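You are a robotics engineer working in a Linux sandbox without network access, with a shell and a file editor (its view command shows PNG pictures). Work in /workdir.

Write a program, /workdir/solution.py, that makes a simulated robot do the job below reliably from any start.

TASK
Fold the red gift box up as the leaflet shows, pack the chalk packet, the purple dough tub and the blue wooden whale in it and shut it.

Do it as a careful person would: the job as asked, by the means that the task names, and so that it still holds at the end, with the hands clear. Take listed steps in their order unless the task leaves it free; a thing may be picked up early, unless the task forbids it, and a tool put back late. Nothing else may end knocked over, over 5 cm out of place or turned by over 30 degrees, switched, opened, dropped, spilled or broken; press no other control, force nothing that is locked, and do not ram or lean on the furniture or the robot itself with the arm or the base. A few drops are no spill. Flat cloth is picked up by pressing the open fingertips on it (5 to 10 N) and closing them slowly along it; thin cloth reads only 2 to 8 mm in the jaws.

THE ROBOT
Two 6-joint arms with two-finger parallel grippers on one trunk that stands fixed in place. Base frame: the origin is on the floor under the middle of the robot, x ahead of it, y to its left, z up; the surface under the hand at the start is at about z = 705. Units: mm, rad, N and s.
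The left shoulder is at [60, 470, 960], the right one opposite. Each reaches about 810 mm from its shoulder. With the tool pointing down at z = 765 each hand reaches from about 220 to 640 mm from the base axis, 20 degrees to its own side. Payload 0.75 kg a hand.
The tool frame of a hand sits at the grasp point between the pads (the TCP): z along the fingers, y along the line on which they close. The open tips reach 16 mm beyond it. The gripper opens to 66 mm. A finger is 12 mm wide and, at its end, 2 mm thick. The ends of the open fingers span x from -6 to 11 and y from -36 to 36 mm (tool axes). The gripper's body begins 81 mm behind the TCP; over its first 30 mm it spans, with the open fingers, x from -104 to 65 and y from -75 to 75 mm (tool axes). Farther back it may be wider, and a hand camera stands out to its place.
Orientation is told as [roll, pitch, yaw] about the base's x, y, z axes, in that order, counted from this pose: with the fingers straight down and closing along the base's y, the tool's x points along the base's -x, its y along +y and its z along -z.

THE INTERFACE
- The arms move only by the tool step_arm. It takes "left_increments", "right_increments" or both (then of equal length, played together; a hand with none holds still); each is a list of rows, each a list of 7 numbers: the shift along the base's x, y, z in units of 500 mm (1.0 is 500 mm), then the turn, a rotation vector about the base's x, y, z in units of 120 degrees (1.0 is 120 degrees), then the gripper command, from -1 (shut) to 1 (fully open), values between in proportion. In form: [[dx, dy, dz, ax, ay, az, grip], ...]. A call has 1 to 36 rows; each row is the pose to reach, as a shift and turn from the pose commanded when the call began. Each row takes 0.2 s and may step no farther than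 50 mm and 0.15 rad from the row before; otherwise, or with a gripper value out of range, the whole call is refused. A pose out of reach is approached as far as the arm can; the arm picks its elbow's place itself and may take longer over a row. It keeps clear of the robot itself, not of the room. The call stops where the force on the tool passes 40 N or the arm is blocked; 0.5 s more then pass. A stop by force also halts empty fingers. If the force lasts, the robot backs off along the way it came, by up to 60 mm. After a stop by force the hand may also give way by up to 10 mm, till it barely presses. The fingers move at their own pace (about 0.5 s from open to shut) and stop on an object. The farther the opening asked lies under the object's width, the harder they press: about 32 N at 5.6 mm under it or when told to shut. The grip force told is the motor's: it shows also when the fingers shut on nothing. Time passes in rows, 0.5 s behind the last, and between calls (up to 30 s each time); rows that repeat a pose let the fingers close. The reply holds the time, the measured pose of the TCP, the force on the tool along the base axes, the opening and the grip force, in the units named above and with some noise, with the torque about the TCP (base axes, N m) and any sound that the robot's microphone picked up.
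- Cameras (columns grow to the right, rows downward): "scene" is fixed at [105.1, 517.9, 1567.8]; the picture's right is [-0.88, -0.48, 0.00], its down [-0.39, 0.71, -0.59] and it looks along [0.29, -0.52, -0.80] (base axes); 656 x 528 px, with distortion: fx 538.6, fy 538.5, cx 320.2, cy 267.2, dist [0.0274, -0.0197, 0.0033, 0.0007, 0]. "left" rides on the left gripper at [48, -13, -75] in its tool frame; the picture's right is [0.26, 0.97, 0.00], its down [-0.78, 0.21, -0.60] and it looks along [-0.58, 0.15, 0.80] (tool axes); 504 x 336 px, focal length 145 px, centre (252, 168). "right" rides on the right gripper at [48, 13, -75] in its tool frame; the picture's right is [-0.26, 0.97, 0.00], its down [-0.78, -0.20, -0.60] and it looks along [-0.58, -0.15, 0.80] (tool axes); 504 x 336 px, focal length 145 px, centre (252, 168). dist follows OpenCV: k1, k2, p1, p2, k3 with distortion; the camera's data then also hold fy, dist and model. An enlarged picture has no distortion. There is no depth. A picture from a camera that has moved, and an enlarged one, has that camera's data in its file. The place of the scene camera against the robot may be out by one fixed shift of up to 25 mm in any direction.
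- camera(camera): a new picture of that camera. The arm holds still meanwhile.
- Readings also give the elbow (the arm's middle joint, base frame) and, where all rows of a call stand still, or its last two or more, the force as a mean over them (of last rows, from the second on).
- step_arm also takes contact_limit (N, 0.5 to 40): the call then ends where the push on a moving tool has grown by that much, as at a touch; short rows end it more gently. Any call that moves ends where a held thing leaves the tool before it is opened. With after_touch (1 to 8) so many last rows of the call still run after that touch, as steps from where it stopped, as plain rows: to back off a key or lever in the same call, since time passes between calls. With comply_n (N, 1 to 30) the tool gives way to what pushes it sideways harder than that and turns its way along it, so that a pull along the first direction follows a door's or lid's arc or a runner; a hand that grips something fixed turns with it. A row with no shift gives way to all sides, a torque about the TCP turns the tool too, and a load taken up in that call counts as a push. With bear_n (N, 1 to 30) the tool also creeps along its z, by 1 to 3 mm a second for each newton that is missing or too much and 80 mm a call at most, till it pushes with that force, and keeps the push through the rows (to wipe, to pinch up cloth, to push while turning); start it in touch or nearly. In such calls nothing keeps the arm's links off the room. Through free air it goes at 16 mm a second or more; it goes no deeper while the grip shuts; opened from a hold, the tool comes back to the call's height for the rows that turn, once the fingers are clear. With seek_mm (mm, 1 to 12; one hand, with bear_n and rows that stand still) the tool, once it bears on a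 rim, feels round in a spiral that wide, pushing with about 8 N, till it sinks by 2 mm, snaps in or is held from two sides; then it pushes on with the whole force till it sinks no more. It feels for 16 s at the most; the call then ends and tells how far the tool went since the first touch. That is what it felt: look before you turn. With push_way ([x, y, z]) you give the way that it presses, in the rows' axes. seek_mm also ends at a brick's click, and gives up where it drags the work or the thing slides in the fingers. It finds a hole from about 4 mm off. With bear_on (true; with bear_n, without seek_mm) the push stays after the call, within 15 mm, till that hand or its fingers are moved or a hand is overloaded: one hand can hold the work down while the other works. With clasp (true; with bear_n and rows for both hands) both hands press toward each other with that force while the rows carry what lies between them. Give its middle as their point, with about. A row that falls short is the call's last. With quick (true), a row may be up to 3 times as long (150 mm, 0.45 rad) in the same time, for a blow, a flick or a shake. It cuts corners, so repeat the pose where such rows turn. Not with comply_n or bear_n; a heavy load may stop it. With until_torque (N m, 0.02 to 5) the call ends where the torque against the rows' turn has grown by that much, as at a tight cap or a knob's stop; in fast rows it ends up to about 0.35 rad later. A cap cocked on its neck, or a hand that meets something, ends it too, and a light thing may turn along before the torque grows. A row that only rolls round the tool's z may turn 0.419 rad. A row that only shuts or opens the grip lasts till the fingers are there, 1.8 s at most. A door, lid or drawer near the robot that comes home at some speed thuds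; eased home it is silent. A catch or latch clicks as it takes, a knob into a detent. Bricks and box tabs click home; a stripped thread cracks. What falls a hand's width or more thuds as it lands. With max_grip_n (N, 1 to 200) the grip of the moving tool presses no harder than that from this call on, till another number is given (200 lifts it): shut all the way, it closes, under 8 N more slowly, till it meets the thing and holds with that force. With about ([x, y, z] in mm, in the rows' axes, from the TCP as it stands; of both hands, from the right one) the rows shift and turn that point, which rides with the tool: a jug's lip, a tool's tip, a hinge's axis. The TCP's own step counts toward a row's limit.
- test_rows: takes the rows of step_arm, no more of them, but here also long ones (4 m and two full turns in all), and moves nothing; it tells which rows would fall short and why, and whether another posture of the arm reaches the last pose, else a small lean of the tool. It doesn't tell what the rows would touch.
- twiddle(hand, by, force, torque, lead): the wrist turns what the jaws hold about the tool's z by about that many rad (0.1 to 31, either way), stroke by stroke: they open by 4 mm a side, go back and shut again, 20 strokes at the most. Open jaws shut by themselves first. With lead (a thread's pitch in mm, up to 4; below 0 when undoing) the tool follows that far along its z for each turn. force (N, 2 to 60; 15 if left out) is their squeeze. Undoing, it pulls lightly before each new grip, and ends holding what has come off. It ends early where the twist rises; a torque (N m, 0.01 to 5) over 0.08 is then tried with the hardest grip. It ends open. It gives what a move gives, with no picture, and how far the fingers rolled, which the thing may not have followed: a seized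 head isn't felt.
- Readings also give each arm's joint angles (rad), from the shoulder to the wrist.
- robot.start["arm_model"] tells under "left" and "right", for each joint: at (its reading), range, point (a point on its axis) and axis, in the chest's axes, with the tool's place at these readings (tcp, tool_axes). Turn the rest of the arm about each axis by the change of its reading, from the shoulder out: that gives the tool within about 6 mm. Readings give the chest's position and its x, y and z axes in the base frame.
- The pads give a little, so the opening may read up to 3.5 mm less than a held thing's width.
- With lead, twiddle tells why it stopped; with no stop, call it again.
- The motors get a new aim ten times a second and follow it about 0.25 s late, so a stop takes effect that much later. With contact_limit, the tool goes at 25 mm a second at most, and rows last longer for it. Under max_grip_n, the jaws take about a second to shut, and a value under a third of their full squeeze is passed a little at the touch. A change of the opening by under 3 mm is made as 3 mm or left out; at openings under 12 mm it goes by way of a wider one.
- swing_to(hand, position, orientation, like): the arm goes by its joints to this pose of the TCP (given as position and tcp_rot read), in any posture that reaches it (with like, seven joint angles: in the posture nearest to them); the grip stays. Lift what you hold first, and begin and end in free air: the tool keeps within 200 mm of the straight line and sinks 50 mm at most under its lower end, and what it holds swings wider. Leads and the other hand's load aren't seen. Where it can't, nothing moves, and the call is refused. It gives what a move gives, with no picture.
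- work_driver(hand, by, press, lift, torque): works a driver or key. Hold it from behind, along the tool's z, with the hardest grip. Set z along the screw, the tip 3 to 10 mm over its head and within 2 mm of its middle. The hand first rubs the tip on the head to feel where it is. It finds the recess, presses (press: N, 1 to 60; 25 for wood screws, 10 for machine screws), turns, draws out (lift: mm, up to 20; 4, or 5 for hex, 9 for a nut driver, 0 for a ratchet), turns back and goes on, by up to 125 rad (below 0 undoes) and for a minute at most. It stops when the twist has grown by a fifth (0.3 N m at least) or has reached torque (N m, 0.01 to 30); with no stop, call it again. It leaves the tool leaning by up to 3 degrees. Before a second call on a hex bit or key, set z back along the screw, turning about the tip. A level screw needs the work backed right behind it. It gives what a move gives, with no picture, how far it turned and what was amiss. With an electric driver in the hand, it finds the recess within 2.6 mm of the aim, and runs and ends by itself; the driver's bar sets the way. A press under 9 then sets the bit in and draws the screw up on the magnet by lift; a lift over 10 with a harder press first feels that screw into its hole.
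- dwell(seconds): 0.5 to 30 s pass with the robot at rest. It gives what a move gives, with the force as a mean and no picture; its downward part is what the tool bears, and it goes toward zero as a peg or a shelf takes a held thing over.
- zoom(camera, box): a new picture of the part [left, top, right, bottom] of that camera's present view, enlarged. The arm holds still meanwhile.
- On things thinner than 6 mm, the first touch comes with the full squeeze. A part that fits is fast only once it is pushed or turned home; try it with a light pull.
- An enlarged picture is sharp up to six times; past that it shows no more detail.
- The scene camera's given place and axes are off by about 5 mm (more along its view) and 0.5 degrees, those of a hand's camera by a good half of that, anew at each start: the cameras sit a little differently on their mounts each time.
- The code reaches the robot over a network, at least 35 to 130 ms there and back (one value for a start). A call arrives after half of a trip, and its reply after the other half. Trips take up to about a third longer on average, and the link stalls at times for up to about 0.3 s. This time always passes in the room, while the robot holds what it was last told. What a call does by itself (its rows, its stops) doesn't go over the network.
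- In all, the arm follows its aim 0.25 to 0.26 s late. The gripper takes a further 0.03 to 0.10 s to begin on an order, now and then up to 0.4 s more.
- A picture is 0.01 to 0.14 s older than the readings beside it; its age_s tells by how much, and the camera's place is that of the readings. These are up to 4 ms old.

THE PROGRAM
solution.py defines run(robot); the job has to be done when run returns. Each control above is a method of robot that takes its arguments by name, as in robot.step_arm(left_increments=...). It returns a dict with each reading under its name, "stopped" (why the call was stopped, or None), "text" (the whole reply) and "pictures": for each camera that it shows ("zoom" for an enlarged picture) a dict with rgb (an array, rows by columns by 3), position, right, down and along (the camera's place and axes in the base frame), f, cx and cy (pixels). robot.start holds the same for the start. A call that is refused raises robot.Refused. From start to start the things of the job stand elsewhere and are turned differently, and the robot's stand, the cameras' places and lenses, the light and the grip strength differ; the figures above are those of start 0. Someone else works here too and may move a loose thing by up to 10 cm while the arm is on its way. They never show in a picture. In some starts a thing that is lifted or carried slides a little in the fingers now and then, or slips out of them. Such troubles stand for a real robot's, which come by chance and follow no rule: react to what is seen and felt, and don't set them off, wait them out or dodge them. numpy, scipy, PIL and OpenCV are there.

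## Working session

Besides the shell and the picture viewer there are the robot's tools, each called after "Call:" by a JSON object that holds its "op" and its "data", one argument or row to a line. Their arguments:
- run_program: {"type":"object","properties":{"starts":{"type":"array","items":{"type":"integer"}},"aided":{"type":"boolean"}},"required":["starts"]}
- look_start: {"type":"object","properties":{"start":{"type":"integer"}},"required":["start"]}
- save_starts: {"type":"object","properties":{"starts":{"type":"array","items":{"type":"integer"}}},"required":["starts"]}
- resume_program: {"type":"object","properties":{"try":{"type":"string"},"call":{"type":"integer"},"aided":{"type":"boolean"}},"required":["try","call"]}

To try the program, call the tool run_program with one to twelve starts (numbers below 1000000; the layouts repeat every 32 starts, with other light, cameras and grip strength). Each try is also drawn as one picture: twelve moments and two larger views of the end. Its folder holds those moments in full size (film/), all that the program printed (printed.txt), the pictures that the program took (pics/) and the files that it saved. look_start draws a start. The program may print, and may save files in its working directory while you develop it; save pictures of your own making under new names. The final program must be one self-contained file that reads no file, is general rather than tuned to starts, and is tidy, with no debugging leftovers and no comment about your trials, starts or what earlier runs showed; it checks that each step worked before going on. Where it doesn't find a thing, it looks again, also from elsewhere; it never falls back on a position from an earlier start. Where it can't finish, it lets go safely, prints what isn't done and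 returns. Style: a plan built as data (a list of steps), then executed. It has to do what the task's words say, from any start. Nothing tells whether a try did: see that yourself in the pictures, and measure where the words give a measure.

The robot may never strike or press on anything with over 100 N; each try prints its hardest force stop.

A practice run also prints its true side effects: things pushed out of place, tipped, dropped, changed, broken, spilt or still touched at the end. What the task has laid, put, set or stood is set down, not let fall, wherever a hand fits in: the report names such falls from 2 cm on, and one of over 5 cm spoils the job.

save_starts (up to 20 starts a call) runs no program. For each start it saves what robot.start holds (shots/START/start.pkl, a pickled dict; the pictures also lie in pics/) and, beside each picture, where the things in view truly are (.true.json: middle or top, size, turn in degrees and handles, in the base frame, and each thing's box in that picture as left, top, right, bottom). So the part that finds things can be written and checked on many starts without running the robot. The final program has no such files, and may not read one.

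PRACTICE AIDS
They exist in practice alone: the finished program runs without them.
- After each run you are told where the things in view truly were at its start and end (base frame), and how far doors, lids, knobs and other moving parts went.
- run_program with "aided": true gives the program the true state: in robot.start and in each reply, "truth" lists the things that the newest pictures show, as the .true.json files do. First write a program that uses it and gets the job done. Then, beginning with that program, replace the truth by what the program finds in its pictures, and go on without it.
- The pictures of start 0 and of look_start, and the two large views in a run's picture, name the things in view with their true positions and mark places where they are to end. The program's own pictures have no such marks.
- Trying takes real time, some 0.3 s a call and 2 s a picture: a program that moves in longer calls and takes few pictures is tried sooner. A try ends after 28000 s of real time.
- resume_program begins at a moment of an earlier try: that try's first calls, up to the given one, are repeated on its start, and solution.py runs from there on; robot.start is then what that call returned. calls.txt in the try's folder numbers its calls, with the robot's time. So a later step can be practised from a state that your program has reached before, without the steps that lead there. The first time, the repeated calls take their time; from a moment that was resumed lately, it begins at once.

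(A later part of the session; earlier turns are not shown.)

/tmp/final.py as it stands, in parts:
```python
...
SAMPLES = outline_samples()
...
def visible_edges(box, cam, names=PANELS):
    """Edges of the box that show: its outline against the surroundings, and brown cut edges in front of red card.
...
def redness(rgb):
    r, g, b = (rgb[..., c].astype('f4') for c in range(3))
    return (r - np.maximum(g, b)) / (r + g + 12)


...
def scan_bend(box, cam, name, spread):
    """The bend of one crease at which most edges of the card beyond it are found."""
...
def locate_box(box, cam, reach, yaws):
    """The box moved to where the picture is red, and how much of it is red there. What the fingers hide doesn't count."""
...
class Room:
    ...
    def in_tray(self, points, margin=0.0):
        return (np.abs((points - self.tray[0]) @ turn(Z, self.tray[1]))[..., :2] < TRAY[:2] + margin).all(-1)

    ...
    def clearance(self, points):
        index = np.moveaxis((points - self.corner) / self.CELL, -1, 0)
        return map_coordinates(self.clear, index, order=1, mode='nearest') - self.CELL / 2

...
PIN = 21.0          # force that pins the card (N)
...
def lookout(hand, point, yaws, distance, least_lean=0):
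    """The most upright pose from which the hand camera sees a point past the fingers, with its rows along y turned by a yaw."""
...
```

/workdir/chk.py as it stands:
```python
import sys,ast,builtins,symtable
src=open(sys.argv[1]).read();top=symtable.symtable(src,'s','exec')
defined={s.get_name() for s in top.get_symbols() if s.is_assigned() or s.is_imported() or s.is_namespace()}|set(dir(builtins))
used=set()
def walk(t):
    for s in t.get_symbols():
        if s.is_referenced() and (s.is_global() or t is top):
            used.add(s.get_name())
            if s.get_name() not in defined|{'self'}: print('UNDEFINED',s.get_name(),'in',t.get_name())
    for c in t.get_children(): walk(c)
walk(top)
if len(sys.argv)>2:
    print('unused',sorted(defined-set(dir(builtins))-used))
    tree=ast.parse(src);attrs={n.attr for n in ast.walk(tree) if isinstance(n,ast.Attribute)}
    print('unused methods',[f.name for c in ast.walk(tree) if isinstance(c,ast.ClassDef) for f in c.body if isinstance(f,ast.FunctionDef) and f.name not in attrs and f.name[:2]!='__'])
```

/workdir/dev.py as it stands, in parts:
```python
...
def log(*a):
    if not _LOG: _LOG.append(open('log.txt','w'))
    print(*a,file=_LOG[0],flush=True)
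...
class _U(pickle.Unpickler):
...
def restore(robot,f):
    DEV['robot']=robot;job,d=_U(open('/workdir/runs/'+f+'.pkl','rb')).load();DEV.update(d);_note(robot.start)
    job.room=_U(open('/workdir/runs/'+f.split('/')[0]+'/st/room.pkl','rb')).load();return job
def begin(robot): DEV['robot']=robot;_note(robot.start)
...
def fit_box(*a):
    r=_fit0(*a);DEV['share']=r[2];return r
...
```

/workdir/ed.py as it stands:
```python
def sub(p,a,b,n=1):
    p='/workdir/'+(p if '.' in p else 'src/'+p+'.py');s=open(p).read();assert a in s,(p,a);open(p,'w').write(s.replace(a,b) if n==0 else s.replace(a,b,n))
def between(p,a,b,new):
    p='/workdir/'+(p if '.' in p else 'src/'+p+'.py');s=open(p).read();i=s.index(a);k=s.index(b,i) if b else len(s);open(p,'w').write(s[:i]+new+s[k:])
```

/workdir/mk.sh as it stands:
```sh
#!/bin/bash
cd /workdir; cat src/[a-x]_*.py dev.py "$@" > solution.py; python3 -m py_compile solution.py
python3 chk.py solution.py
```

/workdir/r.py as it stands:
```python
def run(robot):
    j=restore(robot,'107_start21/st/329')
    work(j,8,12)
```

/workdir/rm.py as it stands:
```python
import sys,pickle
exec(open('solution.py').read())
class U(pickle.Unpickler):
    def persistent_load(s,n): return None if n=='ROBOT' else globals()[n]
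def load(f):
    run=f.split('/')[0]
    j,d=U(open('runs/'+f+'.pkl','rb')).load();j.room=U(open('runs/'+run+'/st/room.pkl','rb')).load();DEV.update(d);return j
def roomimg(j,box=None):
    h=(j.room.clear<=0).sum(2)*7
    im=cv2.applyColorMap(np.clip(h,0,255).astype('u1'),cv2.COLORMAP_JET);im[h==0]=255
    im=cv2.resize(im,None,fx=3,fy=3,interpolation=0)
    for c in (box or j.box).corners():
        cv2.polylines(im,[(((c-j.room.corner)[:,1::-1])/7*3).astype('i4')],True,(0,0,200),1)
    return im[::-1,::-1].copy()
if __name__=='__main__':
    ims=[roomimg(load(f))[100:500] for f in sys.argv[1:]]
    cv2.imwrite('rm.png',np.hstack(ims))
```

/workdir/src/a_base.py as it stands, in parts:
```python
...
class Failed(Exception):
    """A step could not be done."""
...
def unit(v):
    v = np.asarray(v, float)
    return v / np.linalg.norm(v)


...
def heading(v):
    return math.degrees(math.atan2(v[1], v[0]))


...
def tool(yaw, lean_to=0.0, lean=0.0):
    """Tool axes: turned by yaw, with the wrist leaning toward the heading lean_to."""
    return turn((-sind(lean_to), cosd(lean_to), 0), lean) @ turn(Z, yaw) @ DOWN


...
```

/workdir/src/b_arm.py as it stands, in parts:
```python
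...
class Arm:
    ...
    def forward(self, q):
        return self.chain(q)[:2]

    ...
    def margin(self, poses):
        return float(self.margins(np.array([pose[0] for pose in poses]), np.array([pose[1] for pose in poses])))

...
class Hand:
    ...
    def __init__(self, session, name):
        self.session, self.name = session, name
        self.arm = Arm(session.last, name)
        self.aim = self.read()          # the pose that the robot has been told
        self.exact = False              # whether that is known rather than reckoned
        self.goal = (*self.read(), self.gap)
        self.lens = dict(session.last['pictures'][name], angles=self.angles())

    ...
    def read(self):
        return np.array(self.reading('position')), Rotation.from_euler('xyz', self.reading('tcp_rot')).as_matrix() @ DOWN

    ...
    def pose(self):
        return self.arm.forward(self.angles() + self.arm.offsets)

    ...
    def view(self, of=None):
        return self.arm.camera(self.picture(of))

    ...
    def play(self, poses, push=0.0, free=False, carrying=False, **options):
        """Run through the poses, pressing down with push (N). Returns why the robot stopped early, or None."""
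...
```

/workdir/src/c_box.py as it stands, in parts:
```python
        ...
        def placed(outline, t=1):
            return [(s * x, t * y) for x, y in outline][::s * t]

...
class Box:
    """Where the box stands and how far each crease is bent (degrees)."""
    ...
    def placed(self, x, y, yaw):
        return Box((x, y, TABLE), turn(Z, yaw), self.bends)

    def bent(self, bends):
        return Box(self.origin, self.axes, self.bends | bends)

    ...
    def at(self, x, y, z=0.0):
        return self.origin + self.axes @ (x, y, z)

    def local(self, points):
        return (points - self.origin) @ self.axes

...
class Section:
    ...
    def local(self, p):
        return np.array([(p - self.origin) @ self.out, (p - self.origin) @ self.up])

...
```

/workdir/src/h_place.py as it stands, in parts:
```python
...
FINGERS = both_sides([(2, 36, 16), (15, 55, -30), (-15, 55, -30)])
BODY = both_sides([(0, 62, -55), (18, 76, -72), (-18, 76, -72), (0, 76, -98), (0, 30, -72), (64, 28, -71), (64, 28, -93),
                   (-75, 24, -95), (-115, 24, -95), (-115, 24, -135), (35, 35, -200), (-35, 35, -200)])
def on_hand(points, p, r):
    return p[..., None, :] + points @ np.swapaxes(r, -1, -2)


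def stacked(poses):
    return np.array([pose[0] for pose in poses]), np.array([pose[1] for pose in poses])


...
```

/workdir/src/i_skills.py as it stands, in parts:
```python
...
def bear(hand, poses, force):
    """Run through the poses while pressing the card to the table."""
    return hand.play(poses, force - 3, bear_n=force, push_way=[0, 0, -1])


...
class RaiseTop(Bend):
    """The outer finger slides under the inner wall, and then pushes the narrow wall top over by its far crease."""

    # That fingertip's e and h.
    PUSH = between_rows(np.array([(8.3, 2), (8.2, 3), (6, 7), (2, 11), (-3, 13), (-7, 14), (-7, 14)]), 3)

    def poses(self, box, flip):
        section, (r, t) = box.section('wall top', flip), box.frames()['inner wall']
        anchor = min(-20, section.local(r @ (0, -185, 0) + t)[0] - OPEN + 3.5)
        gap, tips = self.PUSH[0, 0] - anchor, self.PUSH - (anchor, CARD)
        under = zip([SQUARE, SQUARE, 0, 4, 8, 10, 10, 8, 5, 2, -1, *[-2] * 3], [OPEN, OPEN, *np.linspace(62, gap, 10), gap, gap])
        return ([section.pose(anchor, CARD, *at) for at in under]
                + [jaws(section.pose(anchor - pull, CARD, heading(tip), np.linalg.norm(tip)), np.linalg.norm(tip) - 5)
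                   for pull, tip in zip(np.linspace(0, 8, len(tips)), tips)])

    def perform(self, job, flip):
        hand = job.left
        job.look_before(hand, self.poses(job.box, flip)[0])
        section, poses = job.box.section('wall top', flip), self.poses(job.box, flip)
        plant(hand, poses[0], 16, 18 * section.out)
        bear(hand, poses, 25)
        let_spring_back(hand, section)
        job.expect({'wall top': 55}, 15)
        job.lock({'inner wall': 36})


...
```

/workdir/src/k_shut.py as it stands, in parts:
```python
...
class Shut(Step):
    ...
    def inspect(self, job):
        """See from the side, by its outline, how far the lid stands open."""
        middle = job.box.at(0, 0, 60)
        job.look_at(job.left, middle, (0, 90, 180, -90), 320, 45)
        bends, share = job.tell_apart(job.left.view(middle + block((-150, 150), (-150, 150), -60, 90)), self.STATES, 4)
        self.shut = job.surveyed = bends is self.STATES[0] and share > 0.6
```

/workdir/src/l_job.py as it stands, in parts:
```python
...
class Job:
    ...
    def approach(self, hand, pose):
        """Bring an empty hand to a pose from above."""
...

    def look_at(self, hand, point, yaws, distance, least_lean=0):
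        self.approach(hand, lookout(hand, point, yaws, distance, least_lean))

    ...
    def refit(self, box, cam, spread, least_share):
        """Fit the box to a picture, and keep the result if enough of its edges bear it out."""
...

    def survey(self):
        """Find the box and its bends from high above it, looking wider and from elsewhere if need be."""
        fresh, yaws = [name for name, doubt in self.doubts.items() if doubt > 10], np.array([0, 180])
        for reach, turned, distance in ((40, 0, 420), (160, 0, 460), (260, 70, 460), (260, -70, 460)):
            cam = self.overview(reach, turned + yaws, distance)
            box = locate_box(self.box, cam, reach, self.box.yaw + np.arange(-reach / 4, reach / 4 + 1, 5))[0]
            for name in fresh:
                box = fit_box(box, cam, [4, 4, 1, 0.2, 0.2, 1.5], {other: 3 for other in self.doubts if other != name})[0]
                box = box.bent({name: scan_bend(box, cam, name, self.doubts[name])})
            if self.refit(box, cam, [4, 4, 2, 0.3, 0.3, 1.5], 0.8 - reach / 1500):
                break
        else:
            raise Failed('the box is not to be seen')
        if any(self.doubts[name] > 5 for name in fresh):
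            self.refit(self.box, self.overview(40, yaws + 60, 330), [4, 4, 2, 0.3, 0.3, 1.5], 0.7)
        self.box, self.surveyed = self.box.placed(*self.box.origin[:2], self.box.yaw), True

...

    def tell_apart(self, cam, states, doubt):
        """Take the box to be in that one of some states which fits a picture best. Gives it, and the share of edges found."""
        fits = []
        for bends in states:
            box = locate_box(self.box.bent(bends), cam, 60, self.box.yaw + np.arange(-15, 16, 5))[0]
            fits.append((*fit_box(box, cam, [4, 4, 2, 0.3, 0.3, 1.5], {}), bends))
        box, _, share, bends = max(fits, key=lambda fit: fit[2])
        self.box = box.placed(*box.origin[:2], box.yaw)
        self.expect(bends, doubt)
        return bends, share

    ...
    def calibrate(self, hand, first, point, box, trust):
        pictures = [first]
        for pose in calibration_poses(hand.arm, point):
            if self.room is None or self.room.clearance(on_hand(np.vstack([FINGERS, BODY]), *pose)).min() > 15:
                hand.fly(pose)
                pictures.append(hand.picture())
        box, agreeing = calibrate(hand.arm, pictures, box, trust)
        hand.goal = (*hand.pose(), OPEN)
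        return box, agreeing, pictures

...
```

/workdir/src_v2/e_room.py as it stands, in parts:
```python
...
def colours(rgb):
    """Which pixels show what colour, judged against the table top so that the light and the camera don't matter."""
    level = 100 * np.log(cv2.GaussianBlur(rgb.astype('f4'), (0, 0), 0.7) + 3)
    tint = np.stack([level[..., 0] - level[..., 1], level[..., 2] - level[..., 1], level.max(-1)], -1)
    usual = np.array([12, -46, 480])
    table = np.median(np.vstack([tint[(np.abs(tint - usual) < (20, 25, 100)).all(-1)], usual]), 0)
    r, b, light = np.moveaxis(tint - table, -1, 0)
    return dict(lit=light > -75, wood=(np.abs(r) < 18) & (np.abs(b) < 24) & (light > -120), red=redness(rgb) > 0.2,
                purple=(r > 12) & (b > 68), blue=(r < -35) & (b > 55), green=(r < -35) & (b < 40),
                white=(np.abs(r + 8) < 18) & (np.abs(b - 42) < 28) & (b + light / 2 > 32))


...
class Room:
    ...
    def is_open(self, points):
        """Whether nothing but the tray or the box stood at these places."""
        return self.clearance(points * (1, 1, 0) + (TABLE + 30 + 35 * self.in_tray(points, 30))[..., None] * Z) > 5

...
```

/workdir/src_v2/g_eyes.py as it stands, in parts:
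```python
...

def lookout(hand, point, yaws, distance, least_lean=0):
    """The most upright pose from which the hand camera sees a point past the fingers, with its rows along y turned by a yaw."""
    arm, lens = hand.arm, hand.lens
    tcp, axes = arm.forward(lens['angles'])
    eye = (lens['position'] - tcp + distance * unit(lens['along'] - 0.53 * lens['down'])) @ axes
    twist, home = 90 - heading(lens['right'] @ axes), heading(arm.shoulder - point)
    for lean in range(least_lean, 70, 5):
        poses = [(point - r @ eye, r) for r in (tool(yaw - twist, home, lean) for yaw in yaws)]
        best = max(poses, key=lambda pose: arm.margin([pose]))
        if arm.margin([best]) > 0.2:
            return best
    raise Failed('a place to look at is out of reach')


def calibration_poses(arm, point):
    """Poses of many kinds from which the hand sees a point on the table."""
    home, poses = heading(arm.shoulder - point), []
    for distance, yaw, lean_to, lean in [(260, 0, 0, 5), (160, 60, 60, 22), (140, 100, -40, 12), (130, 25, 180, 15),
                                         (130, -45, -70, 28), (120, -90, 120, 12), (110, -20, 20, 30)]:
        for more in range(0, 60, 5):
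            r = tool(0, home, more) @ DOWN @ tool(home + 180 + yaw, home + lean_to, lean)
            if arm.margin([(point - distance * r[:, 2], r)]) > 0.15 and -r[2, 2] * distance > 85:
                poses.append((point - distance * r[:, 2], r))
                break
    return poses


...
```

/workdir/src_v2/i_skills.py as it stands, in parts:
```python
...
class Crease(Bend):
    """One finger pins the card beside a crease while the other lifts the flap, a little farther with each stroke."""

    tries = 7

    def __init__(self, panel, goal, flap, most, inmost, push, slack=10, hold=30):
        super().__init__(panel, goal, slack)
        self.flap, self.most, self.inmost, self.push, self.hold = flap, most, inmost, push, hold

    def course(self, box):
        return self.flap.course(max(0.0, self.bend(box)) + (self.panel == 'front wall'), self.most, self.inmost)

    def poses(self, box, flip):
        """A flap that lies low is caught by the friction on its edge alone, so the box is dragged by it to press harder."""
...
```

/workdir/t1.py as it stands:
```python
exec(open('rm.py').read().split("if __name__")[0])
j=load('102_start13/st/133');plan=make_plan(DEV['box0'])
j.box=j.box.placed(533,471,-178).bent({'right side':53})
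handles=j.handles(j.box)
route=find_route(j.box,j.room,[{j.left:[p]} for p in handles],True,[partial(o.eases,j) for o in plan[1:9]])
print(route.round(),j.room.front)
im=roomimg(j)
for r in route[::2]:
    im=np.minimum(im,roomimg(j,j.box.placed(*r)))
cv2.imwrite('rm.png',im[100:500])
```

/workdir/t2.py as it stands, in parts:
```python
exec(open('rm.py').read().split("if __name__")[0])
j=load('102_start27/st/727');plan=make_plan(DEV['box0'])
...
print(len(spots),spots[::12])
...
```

```bash
cd /workdir; ./brief.sh 109 | cut -c1-420
```

```text
#### 109_start36
0@65 rs: >492,506,-17 . |e1.0 26/26 25/26 |e0.9 45/47 |e1.0 82/85
1@134 ls: |e0.6 25/28 >491,467,27 . |e0.9 84/84
2@174 rfe: |e1.4 75/72 74/72
3@194 lfe: |e2.4 80/78
4@212 rbe: |e2.0 77/78
5@228 lbe: |e1.3 79/80
6@242 iw: |e1.6 9/? . |e1.5 19/? 20/? |e1.6 42/? 42/?
7@305 wt: |e1.8 wt=20/? |e1.9 wt=22/? |e1.9 wt=24/? |e1.8 wt=22/? {FAILED it has not worked in several tries} {lbe=79 lfe=78 ls=77 rbe=77 rfe=71 rs=74 @488,460,707 y23 t0}
#### 109_start42
0@67 ls: |e1.0 23/25 22/25 |e1.0 ~ ~ 49/55 >332,356,-157 48/54 |e1.0 88/87
1@133 rs: >379,295,-96 . |e1.0 18/28 23/28 |e0.9 ~ 84/83
2@181 lfe: |e2.4 75/74
3@198 rfe: >384,318,169 . |e1.5 75/74
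4@227 lbe: >380,272,172 . |e1.0 74/74
5@255 rbe: |e1.7 78/80
6@272 iw: |e1.5 16/? . |e1.5 ~ 32/? 32/? |e1.6 41/?
7@322 wt: |e2.0 ~ wt=62/?
8@335 fw: |e2.2 22/? |e2.2 38/? |e2.2 49/?
9@386 ls: |e0.9 87/86
10@404 rs: |e0.8 82/83
11@422 rtfwo: |e2.1 ~ [438 ['heard: click, click']] .
12@444 llw: >377,408,180 . |e1.1 27/33 27/33 |e1.1 96/95
13@491 rlw: |e0.6 ~ 31/35 |e1.1 99/98
14@521 lf: |e1.4 33/? 32/35 |e1.6 81/?
15@555 lbe: |e2.7 91/91
16@573 rbe: |e3.4 93/94
17@590 bw: >360,366,180 . |e0.6 [617 ['the left wrist leant on something, up to 5 N']] [618 ['the left wrist leant on something, up to 6 N']] [619 ['the left wrist leant on something, up to 6 N']] 45/44
18@631 ptcp: >362,226,345 . |e2.4 f- f- f- f- {MISHAP 662 the chalk packet is not to be seen} . |e2.4 f- f- f- f- {MISHAP 681 the chalk packet is not to be seen} . |e2.4 f- f- f- f- {MISHAP 700 the chalk packet is not to be seen} . |e2.4 f- f- f- f- {MISHAP 719 the chalk packet is not to be seen} . |e2.4 f- f- f- f- {FAILED the chalk packet is not to be seen} {bw=42 fw=90 lbe=91 llw=95 ls=91 l=7 lf=82 rbe=93 rlw=97 w
#### 109_start45
0@71 ls: >488,512,168 . |e0.7 ~ 22/24 21/24 |e0.7 ~ ~ 50/52 |e0.7 85/85
1@142 rs: >507,493,515 . |e0.7 25/28 |e0.6 85/84
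2@185 lfe: |e0.9 68/73
3@201 rfe: |e2.3 81/77
4@219 lbe: |e1.8 72/73
5@237 rbe: >502,409,190 . |e1.6 80/81
6@267 iw: |e1.5 16/? . |e1.5 35/? 31/? |e1.5 ~ 46/?
7@321 wt: |e1.9 ~ wt=39/?,iw=36/44 |e2.6 wt=57/?,iw=36/44
8@349 fw: |e1.5 21/? |e1.5 38/? |e1.5 50/50
9@402 ls: |e1.2 81/85
10@420 rs: |e1.2 84/84
11@436 rtfwo: |e1.9 ~ [456 ['heard: click, click']] .
12@462 llw: >586,356,28 . >592,264,29 . |e0.7 35/34 |e0.9 99/97
13@517 rlw: |e1.1 18/? 13/15 |e1.1 31/41 34/41 |e1.1 97/96
14@577 lf: |e1.0 33/? . |e1.0 79/?
15@610 lbe: |e1.9 85/84 |e2.0 85/84 |e2.0 85/85 |e2.1 89/88
16@681 rbe: |e1.7 91/90
17@695 bw: >545,289,154 . >548,304,154 . |e0.5 40/45
18@753 ptcp: >561,323,425 . |e1.7 f right lean 35 roll -8 ~ {MISHAP 784 the chalk packet has not come along} . |e1.7 f right lean 35 roll -8 f- {MISHAP 804 the chalk packet is not where it was} . |e1.7 f right lean 35 roll -8 f . |e1.7 f left lean -18 roll 0 f- f . |e1.7 f {MISHAP 891 it lies where no hand can take it} . |e1.7 f {MISHAP 900 it lies where no hand can take it} . |e1.7 f {FAILED it lies where no hand ca
#### 109_start59
0@65 ls: >431,378,-179 . |e0.9 27/25 25/25 |e0.9 41/44 |e1.0 84/84
1@134 rs: |e1.0 25/28 |e0.9 85/84
2@160 lfe: |e0.7 71/74
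3@175 rfe: |e2.4 REJS0.08 32/36 35/36 |e2.3 REJS0.73 79/77
4@215 lbe: |e2.5 REJS0.75 74/74
5@232 rbe: >416,382,189 . |e2.1 70/71
6@261 iw: |e1.8 16/? . |e1.7 34/? . |e1.8 44/?
7@313 wt: |e2.6 [319 row 33 43 N] wt=40/?,iw=36/46 |e3.4 [335 row 6 46 N] wt=40/?,iw=36/46 |e3.4 wt=57/?,iw=36/47
8@357 fw: |e2.3 ~ 29/? 18/? |e2.2 [384 row 18 40 N] 34/? |e2.2 47/49
9@404 ls: |e1.7 86/84
10@421 rs:
11@421 rtfwo: |e3.4 {told 3 0.87 fw=50 iw=47 lbe=73 lfe=82 ls=84 rbe=69 rfe=83 rs=84 wt=51 @413,323,706 y-172 t0} fw=48/?,wt=73/51,iw=26/47 |e3.4 ~ [451 ['heard: click, click']] .
12@457 llw: >441,497,173 . |e1.1 8/? |e1.0 22/34 27/34 |e1.1 95/94
13@520 rlw: |e1.0 30/34 |e0.9 95/95
14@551 lf: |e1.7 38/? . |e1.7 33/? 32/? |e1.6 75/?
15@602 lbe: |e2.6 91/92
16@620 rbe: |e3.2 92/91
17@634 bw: >424,358,171 . |e0.6 [657 ['the left wrist leant on something, up to 6 N']] [658 ['the left wrist leant on something, up to 6 N']] [659 ['the left wrist leant on something, up to 7 N']] 40/44
18@671 ptcp: >445,201,336 . |e2.0 f right lean 18 roll 0 f . |e2.0 f left lean 0 roll 0 f .
19@752 ptpdt: |e2.0 f right lean 18 roll 0 f . |e2.0 f left lean 0 roll 0 f .
20@814 ptbww: |e2.0 f left lean 18 roll 0 f .
21@845 stl: |e0.6 {MISHAP 864 a place to look at is out of reach} REJS0.22 REJS0.24 REJS0.50 REJS0.22 {FAILED the box is not to be seen} {bw=88 lbe=90 llw=93 ls=90 l=93 rbe=90 wt=81 @431,196,706 y-25 t0}
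```

```bash
cd /workdir && sed -n '/mark 753/,$p' runs/109_start45/log.txt | sed 's/  */ /g' | cut -c1-140 | sed -n '2,40p' | grep -v "^ try"; python3 - <<'E'
import cv2,numpy as np,glob
f=sorted(glob.glob('/workdir/runs/109_start42/film/*'));print([x.split('/')[-1] for x in f])
cv2.imwrite('/workdir/f.png',np.hstack([cv2.imread(n)[:,70:570] for n in f[8:11]]))
E
```

```text
 move [501. 203. 155.] [561. 323. 425.] 8
 l 757 0.99 498,202/154 [10 3 0] bw=40/45 
 S 767 0.96 556,327/64 [8 7 0] 
 f 772 cp 110 (array([ 618., -127.]), 92) (array([ 0., 2., 10.]), -88, 0)
 carry right lean 35 roll -8 [ 618. -127. 710. 92.] [440. 40. 705. 90.]
 call 784 step_arm row 9 (right hand): the held thing left the tool; C=M 
 MISHAP 784 the chalk packet has not come along
 S 791 0.96 556,327/64 [7 7 1] 
 f 796 cp 110 (array([ 604., -114.]), 88) (array([-5., 3., 10.]), -91, 0)
 carry right lean 35 roll -8 [ 604. -114. 710. 88.] [440. 40. 705. 60.]
 f 804 cp 24 None (array([ 628., -144., 720.]), -91, 0)
 MISHAP 804 the chalk packet is not where it was
 S 810 0.96 556,327/64 [8 7 1] 
 f 815 cp 110 (array([ 628., -147.]), 88) (array([ 0., 3., 10.]), -91, 0)
 carry right lean 35 roll -8 [ 628. -147. 710. 88.] [440. 40. 705. 90.]
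 f 846 cp 110 (array([446., 48.]), 90) (array([-9., -4., 10.]), -90, 0)
 S 850 0.97 556,327/64 [8 7 0] 
 f 854 cp 110 (array([446., 47.]), 90) (array([-9., -3., 10.]), -90, 0)
 carry left lean -18 roll 0 [446. 47. 705. 90.] [542. 296. 708. 154.]
 f 881 cp 110 None (array([538., 293., 718.]), -25, 0)
 f 884 cp 220 (array([748., 403.]), 90) (array([-210., -110., 10.]), -25, 0)
 S 887 0.96 556,326/64 [7 8 0] 
 f 891 cp 110 (array([745., 386.]), 94) (array([-207., -93., 13.]), -25, 0)
 MISHAP 891 it lies where no hand can take it
 S 896 0.96 557,326/64 [7 8 0] 
 f 900 cp 110 (array([745., 393.]), 94) (array([-207., -100., 13.]), -25, 0)
 MISHAP 900 it lies where no hand can take it
 S 905 0.95 556,327/64 [7 8 0] 
 f 909 cp 110 (array([745., 395.]), 94) (array([-207., -102., 13.]), -25, 0)
FAILED it lies where no hand can take it
fw=90 iw=97 lfe=90 l=11 lf=82 rbe=90 rfe=90 rlw=95 rs=89 wt=82 @550,319,706 y64 t0
 MISHAP 909 None
['00_0s.png', '01_39s.png', '02_89s.png', '03_132s.png', '04_239s.png', '05_337s.png', '06_558s.png', '07_780s.png', '08_981s.png', '09_1162s.png', '10_1431s.png', '11_1590s.png']
```

View /workdir/f.png

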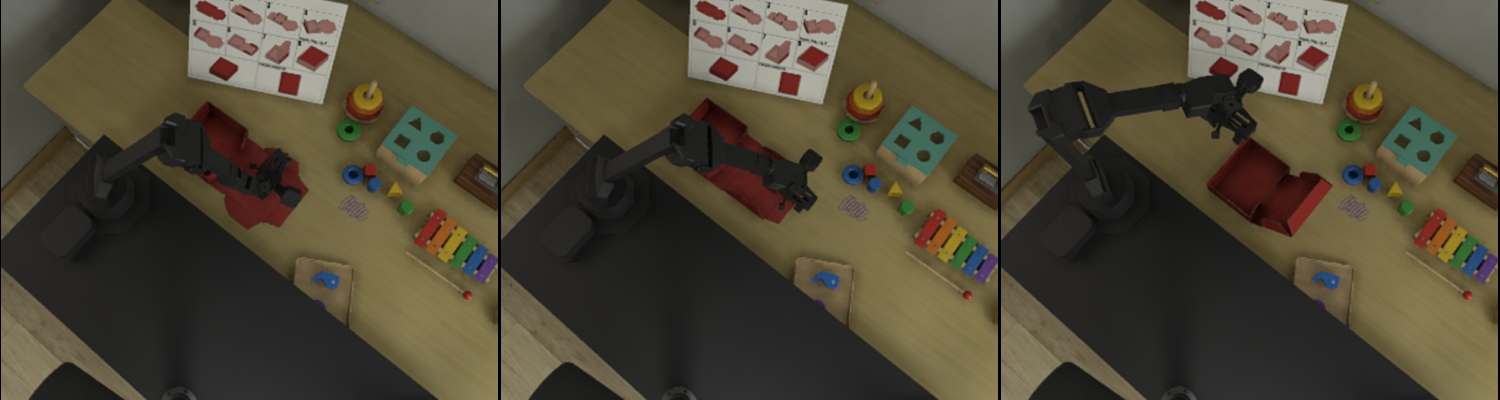

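```bash
cd /workdir && sed -n '1,/mark 272/p' runs/109_start42/log.txt | sed 's/  */ /g' | grep -E "move|^ S|mark" | cut -c1-70; python3 rm.py 109_start42/st/133 109_start42/st/198;  python3 - <<'E'
import cv2,numpy as np,glob
f=sorted(glob.glob('/workdir/runs/109_start42/film/*'))
a=np.hstack([cv2.imread(n)[:,70:570] for n in (f[0],f[5],f[6])]);b=cv2.imread('/workdir/rm.png');b=cv2.resize(b,(1500,int(b.shape[0]*1500/b.shape[1])))
cv2.imwrite('/workdir/f.png',np.vstack([a,b[100:]]))
E
```

```text
 S 34 0.93 323,358/-158 [9 4 0] 
== mark 67 0 fold the left side t103
 S 84 0.93 324,358/-158 [10 4 0] ls=23/25 lfe=2/? lbe=-3/0 
 S 87 0.99 325,359/-158 [10 4 0] ls=22/25 
 S 105 0.87 311,356/-156 [10 4 0] ls=49/55 lfe=2/0 lbe=2/0 
 move [ 312. 356. -157.] [ 332. 356. -157.] 2
 S 116 0.93 323,354/-157 [9 4 0] ls=48/54 
 S 133 0.91 319,354/-156 [9 4 0] ls=88/87 lfe=-10/-8 lbe=-10/-9 
== mark 133 1 fold the right side t247
 move [ 319. 355. -156.] [379. 295. -96.] 5
 S 148 0.93 359,302/-111 [9 5 0] 
 S 161 0.96 360,306/-112 [9 5 0] rs=18/28 rfe=0/? rbe=-3/0 
 S 164 0.97 360,305/-112 [9 4 0] rs=23/28 rfe=3/0 
 S 181 0.96 361,316/-114 [9 5 1] rs=84/83 rfe=2/-1 rbe=-1/-1 
== mark 181 2 fold the left front ear t377
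 S 198 0.99 364,318/-115 [9 5 0] rfe=2/-1 ls=69/72 lfe=75/74 
== mark 198 3 fold the right front ear t408
 move [ 364. 318. -116.] [384. 318. 169.] 6
 S 211 0.95 386,344/-173 [10 4 1] 
 S 227 0.98 379,331/-172 [10 5 0] rs=79/78 rfe=75/74 
== mark 227 4 fold the left back ear t458
 move [ 380. 332. -173.] [380. 272. 172.] 4
 S 241 0.99 380,281/177 [10 4 1] 
 S 255 0.98 391,300/175 [10 4 1] ls=70/73 lbe=74/74 
== mark 255 5 fold the right back ear t505
 S 272 0.97 377,314/174 [10 4 0] rs=81/81 rbe=78/80 
== mark 272 6 fold the inner wall t535
```

View /workdir/f.png

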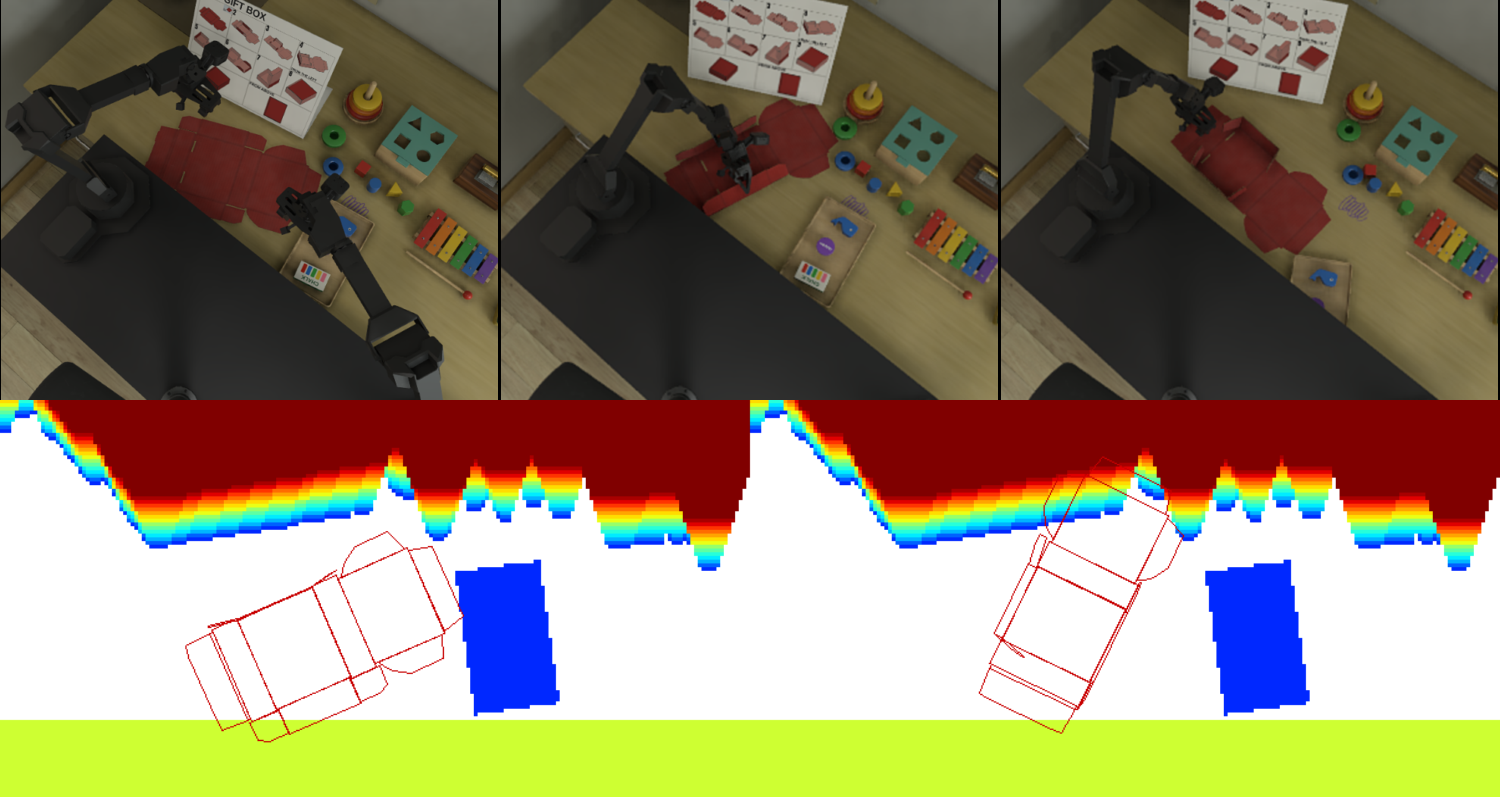

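```bash
cd /workdir && python3 - <<'E'
from ed import sub,between
between('e_room','        height = np.maximum.reduce','    def in_tray','''        levels = np.arange(0, 330, self.CELL)
        free = levels >= np.maximum(np.minimum(height, 270), 36 * self.in_tray(cells))[..., None]
        free &= (levels >= 145) | (cells[..., :1] > np.where(levels < 35, 90, 185))     # the robot's own platform
        self.clear = distance_transform_edt(free, self.CELL) - distance_transform_edt(~free, self.CELL)

''')
E
ls runs/109_start45/pics | tail -22 | tr '\n' ' '; grep -n "zoom\|camera" runs/109_start45/calls.txt | tail -12 | tr '\n' ';'; ls runs/109_start36/looks | tr '\n' ' '; cat crop.py | head -20
```

```text
916_zoom.json 916_zoom.png 921_zoom.json 921_zoom.png 926_zoom.json 926_zoom.png 944_zoom.json 944_zoom.png 947_zoom.json 947_zoom.png 950_zoom.json 950_zoom.png 954_zoom.json 954_zoom.png 959_zoom.json 959_zoom.png 963_zoom.json 963_zoom.png 968_zoom.json 968_zoom.png 972_zoom.json 972_zoom.png 850:850 1791.3 s zoom;854:854 1795.3 s zoom;859:859 1801.2 s zoom;864:864 1806.1 s zoom;881:881 1835.9 s zoom;884:884 1839.1 s zoom;887:887 1843.2 s zoom;891:891 1847.5 s zoom;896:896 1854.0 s zoom;900:900 1858.4 s zoom;905:905 1864.7 s zoom;909:909 1869.2 s zoom;038.pkl 068.pkl 077.pkl 080.pkl 095.pkl 098.pkl 101.pkl 116.pkl 119.pkl 134.pkl 137.pkl 148.pkl 151.pkl 161.pkl 164.pkl 174.pkl 177.pkl 191.pkl 194.pkl 197.pkl 212.pkl 215.pkl 228.pkl 231.pkl 242.pkl 245.pkl 260.pkl 263.pkl 266.pkl 281.pkl 284.pkl 287.pkl 302.pkl 305.pkl 308.pkl 317.pkl 320.pkl 329.pkl 332.pkl 345.pkl 348.pkl 358.pkl """crop.py RUN x,y,z half idx... : crops of the run's last scene pictures round a point"""
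import sys,glob,json,re,numpy as np
from PIL import Image,ImageDraw
R=glob.glob('runs/%s*'%sys.argv[1])[0]
fs=sorted(glob.glob(R+'/pics/*_scene.png'),key=lambda f:int(re.findall(r'(\d+)_scene',f)[0]))
P=np.array(eval(sys.argv[2]),float);half=int(sys.argv[3]);idx=[int(a) for a in sys.argv[4:]]
fs=[fs[i] for i in idx];n=min(3,len(fs));S=420
W=Image.new('RGB',(n*S,-(-len(fs)//n)*S))
for i,f in enumerate(fs):
    c=json.load(open(f[:-4]+'.json'));d=P-c['position'];z=d@c['along'];u,v=c['cx']+c['f']*(d@c['right'])/z,c['cy']+c['f']*(d@c['down'])/z
    im=Image.open(f).convert('RGB').crop((u-half,v-half,u+half,v+half)).resize((S,S),Image.LANCZOS)
    im=Image.fromarray(((np.array(im)/255.)**0.6*255).astype('u1'));ImageDraw.Draw(im).text((4,4),f.split('/')[-1],fill='yellow');W.paste(im,(i%n*S,i//n*S))
W.save('v/m.png')
```

```bash
cd /workdir && ./mk.sh r.py; cat > t3.py <<'E'
exec(open('rm.py').read().split("if __name__")[0])
def look(run,n):
    d=pickle.load(open('runs/%s/looks/%s.pkl'%(run,n),'rb'));d['cam']['red']=redness(d['cam']['rgb'])
    for k in('prior','got','truth'):
        if d[k]: b=Box(0,0);b.__dict__.update(d[k]);d[k]=b
    return d
def gam(a,g=.6): return ((a/255.)**g*255).astype('u1')[...,::-1].copy()
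def draw(d,box=None,scale=1):
    im=cv2.resize(gam(d['cam']['rgb']),None,fx=scale,fy=scale)
    _,_,p,n,band=visible_edges(box or d['got'],d['cam'])
    for q,b in zip(p,band): cv2.circle(im,tuple((q*scale).astype(int)),1,(255,255,0) if b else(0,255,0),-1)
    return im
if __name__=='__main__':
    ims=[gam(cv2.imread('runs/109_start45/pics/944_zoom.png')[...,::-1])]
    for n in('284','302','305'):
        d=look('109_start36',n);ims.append(draw(d));print(n,d['got'].bends['inner wall'],d['prior'].bends['inner wall'],d['doubts']['inner wall'],ims[-1].shape,d['got'].local(d['cam']['position']).round())
    ims=[cv2.resize(i,(756,504)) for i in ims]
    cv2.imwrite('f.png',np.vstack([np.hstack(ims[:2]),np.hstack(ims[2:])]))
E
python3 t3.py
```

```text
284 19.522284513646923 19.467041166698543 8 (336, 504, 3) [-35.  23. 353.]
302 41.666405497297305 35.90448158048847 15 (336, 504, 3) [-73.  80. 431.]
305 41.666405497297305 41.666405497297305 8 (336, 504, 3) [-35.  28. 352.]
```

View /workdir/f.png

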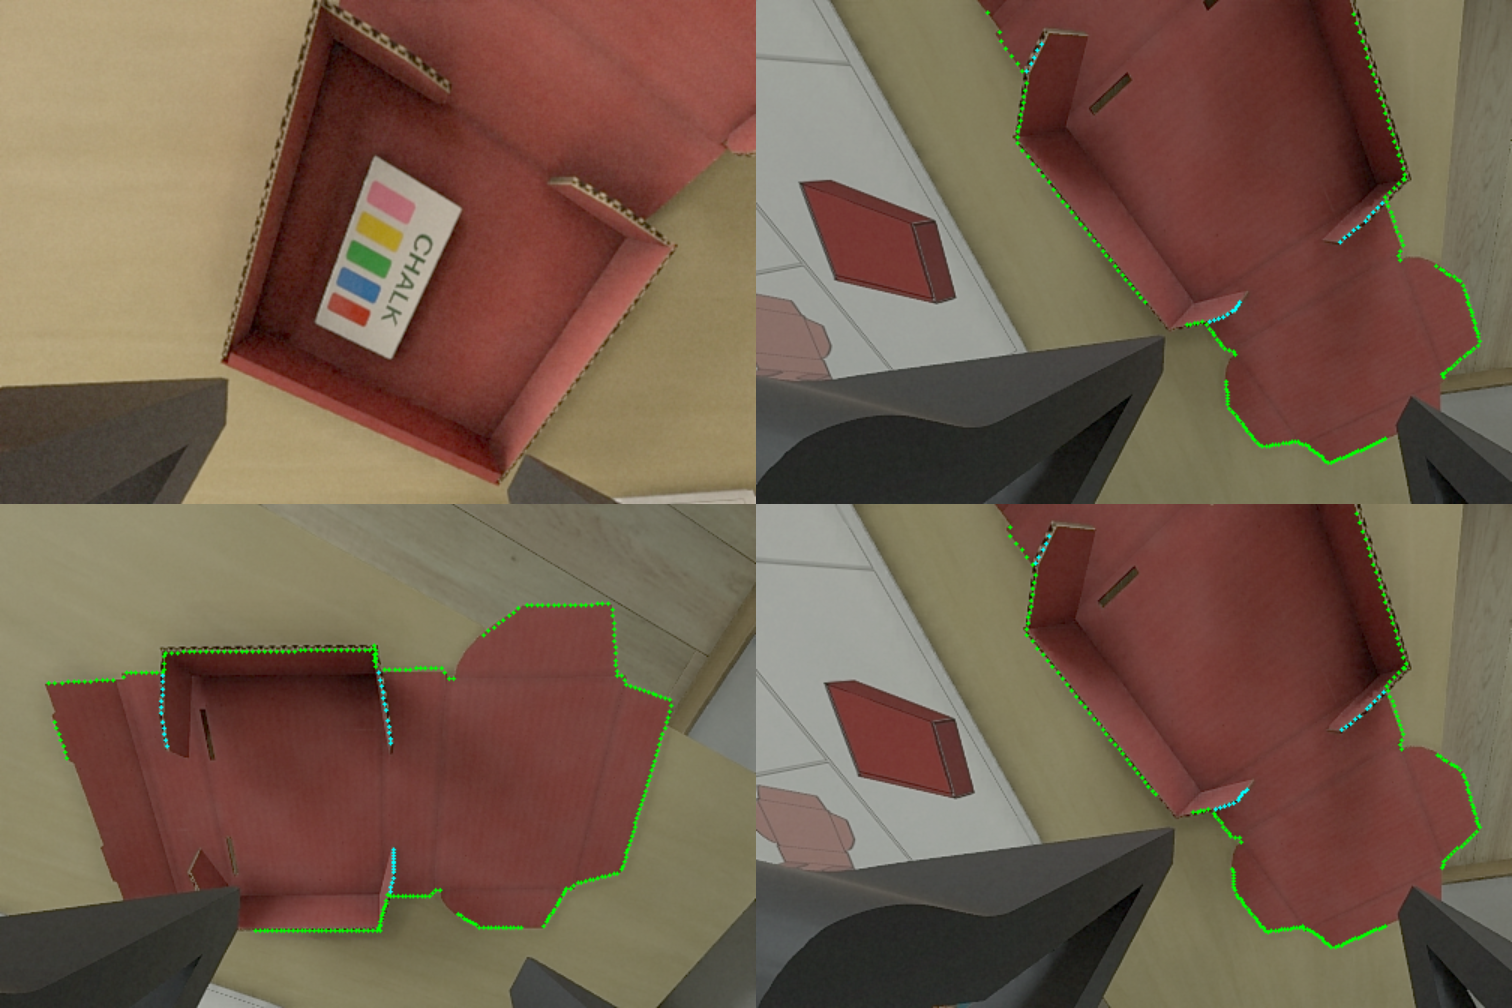

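```bash
cd /workdir && cat > t4.py <<'E'
exec(open('t3.py').read().split("if __name__")[0])
import json,glob
def tints(rgb):
    level = 100 * np.log(cv2.GaussianBlur(rgb.astype('f4'), (0, 0), 0.7) + 3)
    tint = np.stack([level[..., 0] - level[..., 1], level[..., 2] - level[..., 1], level.max(-1)], -1)
    usual = np.array([12, -46, 480])
    table = np.median(np.vstack([tint[(np.abs(tint - usual) < (20, 25, 100)).all(-1)], usual]), 0)
    return tint-table,table
rgb=cv2.imread('runs/109_start45/pics/944_zoom.png')[...,::-1]
t,tb=tints(rgb);print(tb)
for name,(u,v) in dict(top=(400,190),top2=(385,335),top3=(445,215),floor=(520,300),table=(100,200),table2=(680,350)).items(): print(name,t[int(v/1.5),int(u/1.5)],rgb[int(v/1.5),int(u/1.5)],redness(rgb)[int(v/1.5),int(u/1.5)].round(2))
E
python3 t4.py
```

```text
Traceback (most recent call last):
  File "/workdir/t4.py", line 1, in <module>
    exec(open('t3.py').read().split("if __name__")[0])
    ~~~~^^^^^^^^^^^^^^^^^^^^^^^^^^^^^^^^^^^^^^^^^^^^^^
  File "<string>", line 1
    exec(open('rm.py').read().split("
                                    ^
SyntaxError: unterminated string literal (detected at line 1)
```

```bash
cd /workdir && python3 - <<'E'
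a=open('rm.py').read().split("if __name__")[0];b=open('t3.py').read().split("\nif __name__")[0].split('\n',1)[1]
open('lib.py','w').write(a+b+'\n')
E
sed -i "1s/.*/exec(open('lib.py').read())/" t4.py t3.py t2.py t1.py; python3 t4.py
```

```text
[ 18.  -46.  493.5]
top [-7.3 30.9 -4. ] [129 117 100] 0.05
top2 [-10.7  29.9   3.1] [140 130 110] 0.04
top3 [-8.2 30.8  6.5] [146 131 113] 0.05
floor [ 93.7  25.6 -35.5] [94 28 22] 0.49
table [0.2 2.8 3.3] [140 115  75] 0.09
table2 [  0.2 -10.3 -31.6] [97 81 44] 0.08
```

```bash
cd /workdir && python3 - <<'E'
from ed import sub,between
sub('e_room',"& (b + light / 2 > 32))","& ((b + light / 2 > 32) | (b > 20) & (light > -25)))")
sub('e_room',"[..., None] * Z) > 5","[..., None] * Z) > 18")
between('g_eyes','def lookout','def calibration_poses','''def lookout(hand, room, point, yaws, distance, slants=()):
    """A pose from which the hand camera sees a point past the fingers, with its rows along y turned by one of the yaws.

    It leans by one of the slants (heading, lean) if it can, and else as little as it must."""
    arm, lens = hand.arm, hand.lens
    tcp, axes = arm.forward(lens['angles'])
    eye = (lens['position'] - tcp + distance * unit(lens['along'] - 0.53 * lens['down'])) @ axes
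    twist, home = 90 - heading(lens['right'] @ axes), heading(arm.shoulder - point)
    for slant in [*slants, *((home, lean) for lean in range(0, 70, 5))]:
        poses = [(point - r @ eye, r) for r in (tool(yaw - twist, *slant) for yaw in yaws)]
        best = max(poses, key=lambda pose: arm.margin([pose]))
        if arm.margin([best]) > 0.2 and is_clear(room, best):
            return best
    raise Failed('a place to look at is out of reach')


''')
sub('h_place','''def stacked(poses)''','''def is_clear(room, pose):
    """Whether an open hand has room at a pose, as far as is known."""
    return room is None or room.clearance(on_hand(np.vstack([FINGERS, BODY]), *pose[:2])).min() > 15


def stacked(poses)''')
sub('l_job','if self.room is None or self.room.clearance(on_hand(np.vstack([FINGERS, BODY]), *pose)).min() > 15:','if is_clear(self.room, pose):')
sub('l_job','''distance, least_lean=0):
        self.approach(hand, lookout(hand, point, yaws, distance, least_lean))''','''distance, slants=()):
        self.approach(hand, lookout(hand, self.room, point, yaws, distance, slants))''')
sub('k_shut','''job.look_at(job.left, middle, (0, 90, 180, -90), 320, 45)''','''slants = [(job.box.yaw + side, lean) for lean in (45, 35) for side in (180, 0, -135, -45, -90, 135, 45)]
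        job.look_at(job.left, middle, (0, 90, 180, -90), 320, slants)''')
between('l_job','    def survey(self)','    def tell_apart','''    def rescan(self, box, cam, fresh, least_share):
        """Search a picture for bends that have just changed, given with their doubts, and then fit the whole box."""
        for name, doubt in fresh.items():
            box = fit_box(box, cam, [4, 4, 1, 0.2, 0.2, 1.5], {other: 3 for other in self.doubts if other != name})[0]
            box = box.bent({name: scan_bend(box, cam, name, doubt)})
        return self.refit(box, cam, [4, 4, 2, 0.3, 0.3, 1.5], least_share)

    def survey(self):
        """Find the box and its bends from high above it, looking wider and from elsewhere if need be."""
        fresh, yaws = {name: doubt for name, doubt in self.doubts.items() if doubt > 10}, np.array([0, 180])
        for reach, turned, distance in ((40, 0, 420), (160, 0, 460), (260, 70, 460), (260, -70, 460)):
            cam = self.overview(reach, turned + yaws, distance, [*fresh] if reach < 100 else [])
            box = locate_box(self.box, cam, reach, self.box.yaw + np.arange(-reach / 4, reach / 4 + 1, 5))[0]
            if self.rescan(box, cam, fresh, 0.8 - reach / 1500):
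                break
        else:
            raise Failed('the box is not to be seen')
        unsure = {name: doubt for name, doubt in fresh.items() if self.doubts[name] > 5}
        if unsure:
            self.rescan(self.box, self.overview(40, yaws + 50, 330, [*unsure], 1), unsure, 0.7)
        self.box, self.surveyed = self.box.placed(*self.box.origin[:2], self.box.yaw), True

    def overview(self, reach, yaws, distance, panels=(), across=0):
        """A picture of the box, from over its middle or from over the outer edges of some panels."""
        corners = np.vstack(self.box.corners())
        middle = (corners.min(0) + corners.max(0)) / 2
        if panels:
            outer = np.vstack([SAMPLES[name][0] for name in panels]).mean(0) * 1.15
            x, y, z = self.box.local(middle)
            point = self.box.at(x + across * (outer[0] - x), min(outer[1], self.box.local(corners)[:, 1].max()), z)
        self.look_at(self.left, point if panels else middle, self.box.yaw + yaws, distance)
        return self.left.view(corners + reach * np.sign(corners - middle) * (1, 1, 0))

''')
sub('i_skills','''    return hand.play(poses, force - 3, bear_n=force, push_way=[0, 0, -1])
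''','''    force = min(force, hand.most_push)
    stopped = hand.play(poses, force - 3, bear_n=force, push_way=[0, 0, -1])
    if stopped and force > PIN:
        hand.most_push = force - 2      # with this arm's friction, so hard a push trips the force stop
    return stopped
''')
sub('b_arm','''        self.goal = (*self.read(), self.gap)
''','''        self.most_push = 27.0           # the hardest that it is asked to press (N)
        self.goal = (*self.read(), self.gap)
''')
sub('i_skills','''    # That fingertip's e and h.
''','''    tries = 7
    # That fingertip's e and h.
''')
sub('dev.py',"    job.room=_U(open","    for h in(job.left,job.right): h.__dict__.setdefault('most_push',27)\n    job.room=_U(open")
E
sed -n '/mark 421 11/,/mark 457/p' runs/109_start59/log.txt | sed 's/  */ /g; s/\[ /[/g; s/ \]/]/g; s/ st tips//' | cut -c1-120
```

```text
== mark 421 11 roll the front wall over the ears and click it home t876
 try 1 ease 3.4
 l 424 0.86 419,343/-171 [11 1 0] fw=38/48 wt=73/42 lfe=65/81 
 425 [54. 63.] gap 66 sq 0 F [1. -0. 1.] fw=48 wt=43 iw=39 lfe=81 rfe=77 @409,343,706 t0 
 426 [39. 54.] gap 66 sq 0 F [-10. 4. 25.] fw=50 wt=56 iw=49 lfe=81 rfe=80 @411,340,707 t0 
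 427 [-2. 47.] gap 66 sq 0 F [-1. 2. 8.] fw=81 wt=59 iw=51 lfe=111 rfe=124 @412,333,706 t0 
 428 [-19. 49.] gap 43 sq 0 F [0. 0. 1.] fw=79 wt=58 iw=53 lfe=88 rfe=88 @413,332,706 t0 STOP
 429 [-19. 52.] gap 66 sq 0 F [1. 0. -2.] fw=54 wt=51 iw=47 lfe=83 rfe=83 @413,323,706 t0 
 told 3 0.87 fw=50 iw=47 lbe=73 lfe=82 ls=84 rbe=69 rfe=83 rs=84 wt=51 @413,323,706 y-172 t0
 S 436 0.98 421,327/-171 [8 4 1] fw=48/? wt=73/51 iw=26/47 rs=85/84 rfe=82/83 ls=86/84 lfe=81/82 
 try 1 ease 3.4
 l 439 0.99 422,324/-171 [9 2 0] wt=68/51 iw=31/47 rfe=82/83 lfe=81/82 
 440 [48. 70.] gap 66 sq 0 F [1. -0. 1.] fw=50 wt=51 iw=47 lfe=82 rfe=83 @413,323,706 t0 
 441 [29. 53.] gap 66 sq 0 F [-5. 1. 10.] fw=54 wt=59 iw=52 lfe=86 rfe=85 @413,323,706 t0 
 442 [-2. 44.] gap 66 sq 0 F [-2. 2. 3.] fw=78 wt=59 iw=54 lfe=88 rfe=88 @414,322,706 t0 
 443 [-15. 17.] gap 27 sq 1 F [1. -1. 2.] fw=89 wt=83 iw=77 lfe=90 rfe=90 @414,316,706 t0 
 444 [-14. 17.] gap 28 sq 2 F [-2. -1. 1.] fw=89 wt=83 iw=77 lfe=90 rfe=90 @414,317,707 t0 
 call 445 step_arm row 4 the held thing left the tool; C=M 
 445 [-10. 17.] gap 13 sq 0 F [1. -1. -2.] fw=90 wt=76 iw=104 lfe=90 rfe=90 @414,313,707 t0 STOP
 446 [-7. 23.] gap 9 sq 20 F [1. -1. -1.] fw=90 wt=77 iw=103 lfe=90 rfe=90 @415,318,710 t3 
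 447 [-7. 26.] gap 9 sq 32 F [2. -1. -1.] fw=90 wt=76 iw=104 lfe=90 rfe=90 @415,319,711 t4 
 448 [-6. 27.] gap 9 sq 33 F [1. -1. -0.] fw=90 wt=76 iw=105 lfe=90 rfe=90 @415,320,712 t4 
 449 [-4. 25.] gap 8 sq 33 F [3. -1. -2.] fw=90 wt=73 iw=108 lfe=90 rfe=90 @416,321,716 t0 
 450 [-4. 25.] gap 9 sq 14 F [3. -1. -2.] fw=90 wt=72 iw=108 lfe=90 rfe=90 @417,321,720 t4 
 call 451 step_arm None ['heard: click, click']
 451 [-4. 4.] gap 9 sq 14 F [-6. 1. 29.] fw=90 wt=81 iw=100 lfe=90 rfe=90 @410,320,707 t1 
 452 [-4. 7.] gap 66 sq 0 F [1. 1. -2.] fw=90 wt=80 iw=99 lfe=90 rfe=90 @413,313,706 t0 
 S 457 0.98 421,316/-171 [8 4 0] 
== mark 457 12 fold the left lid wing t943
```

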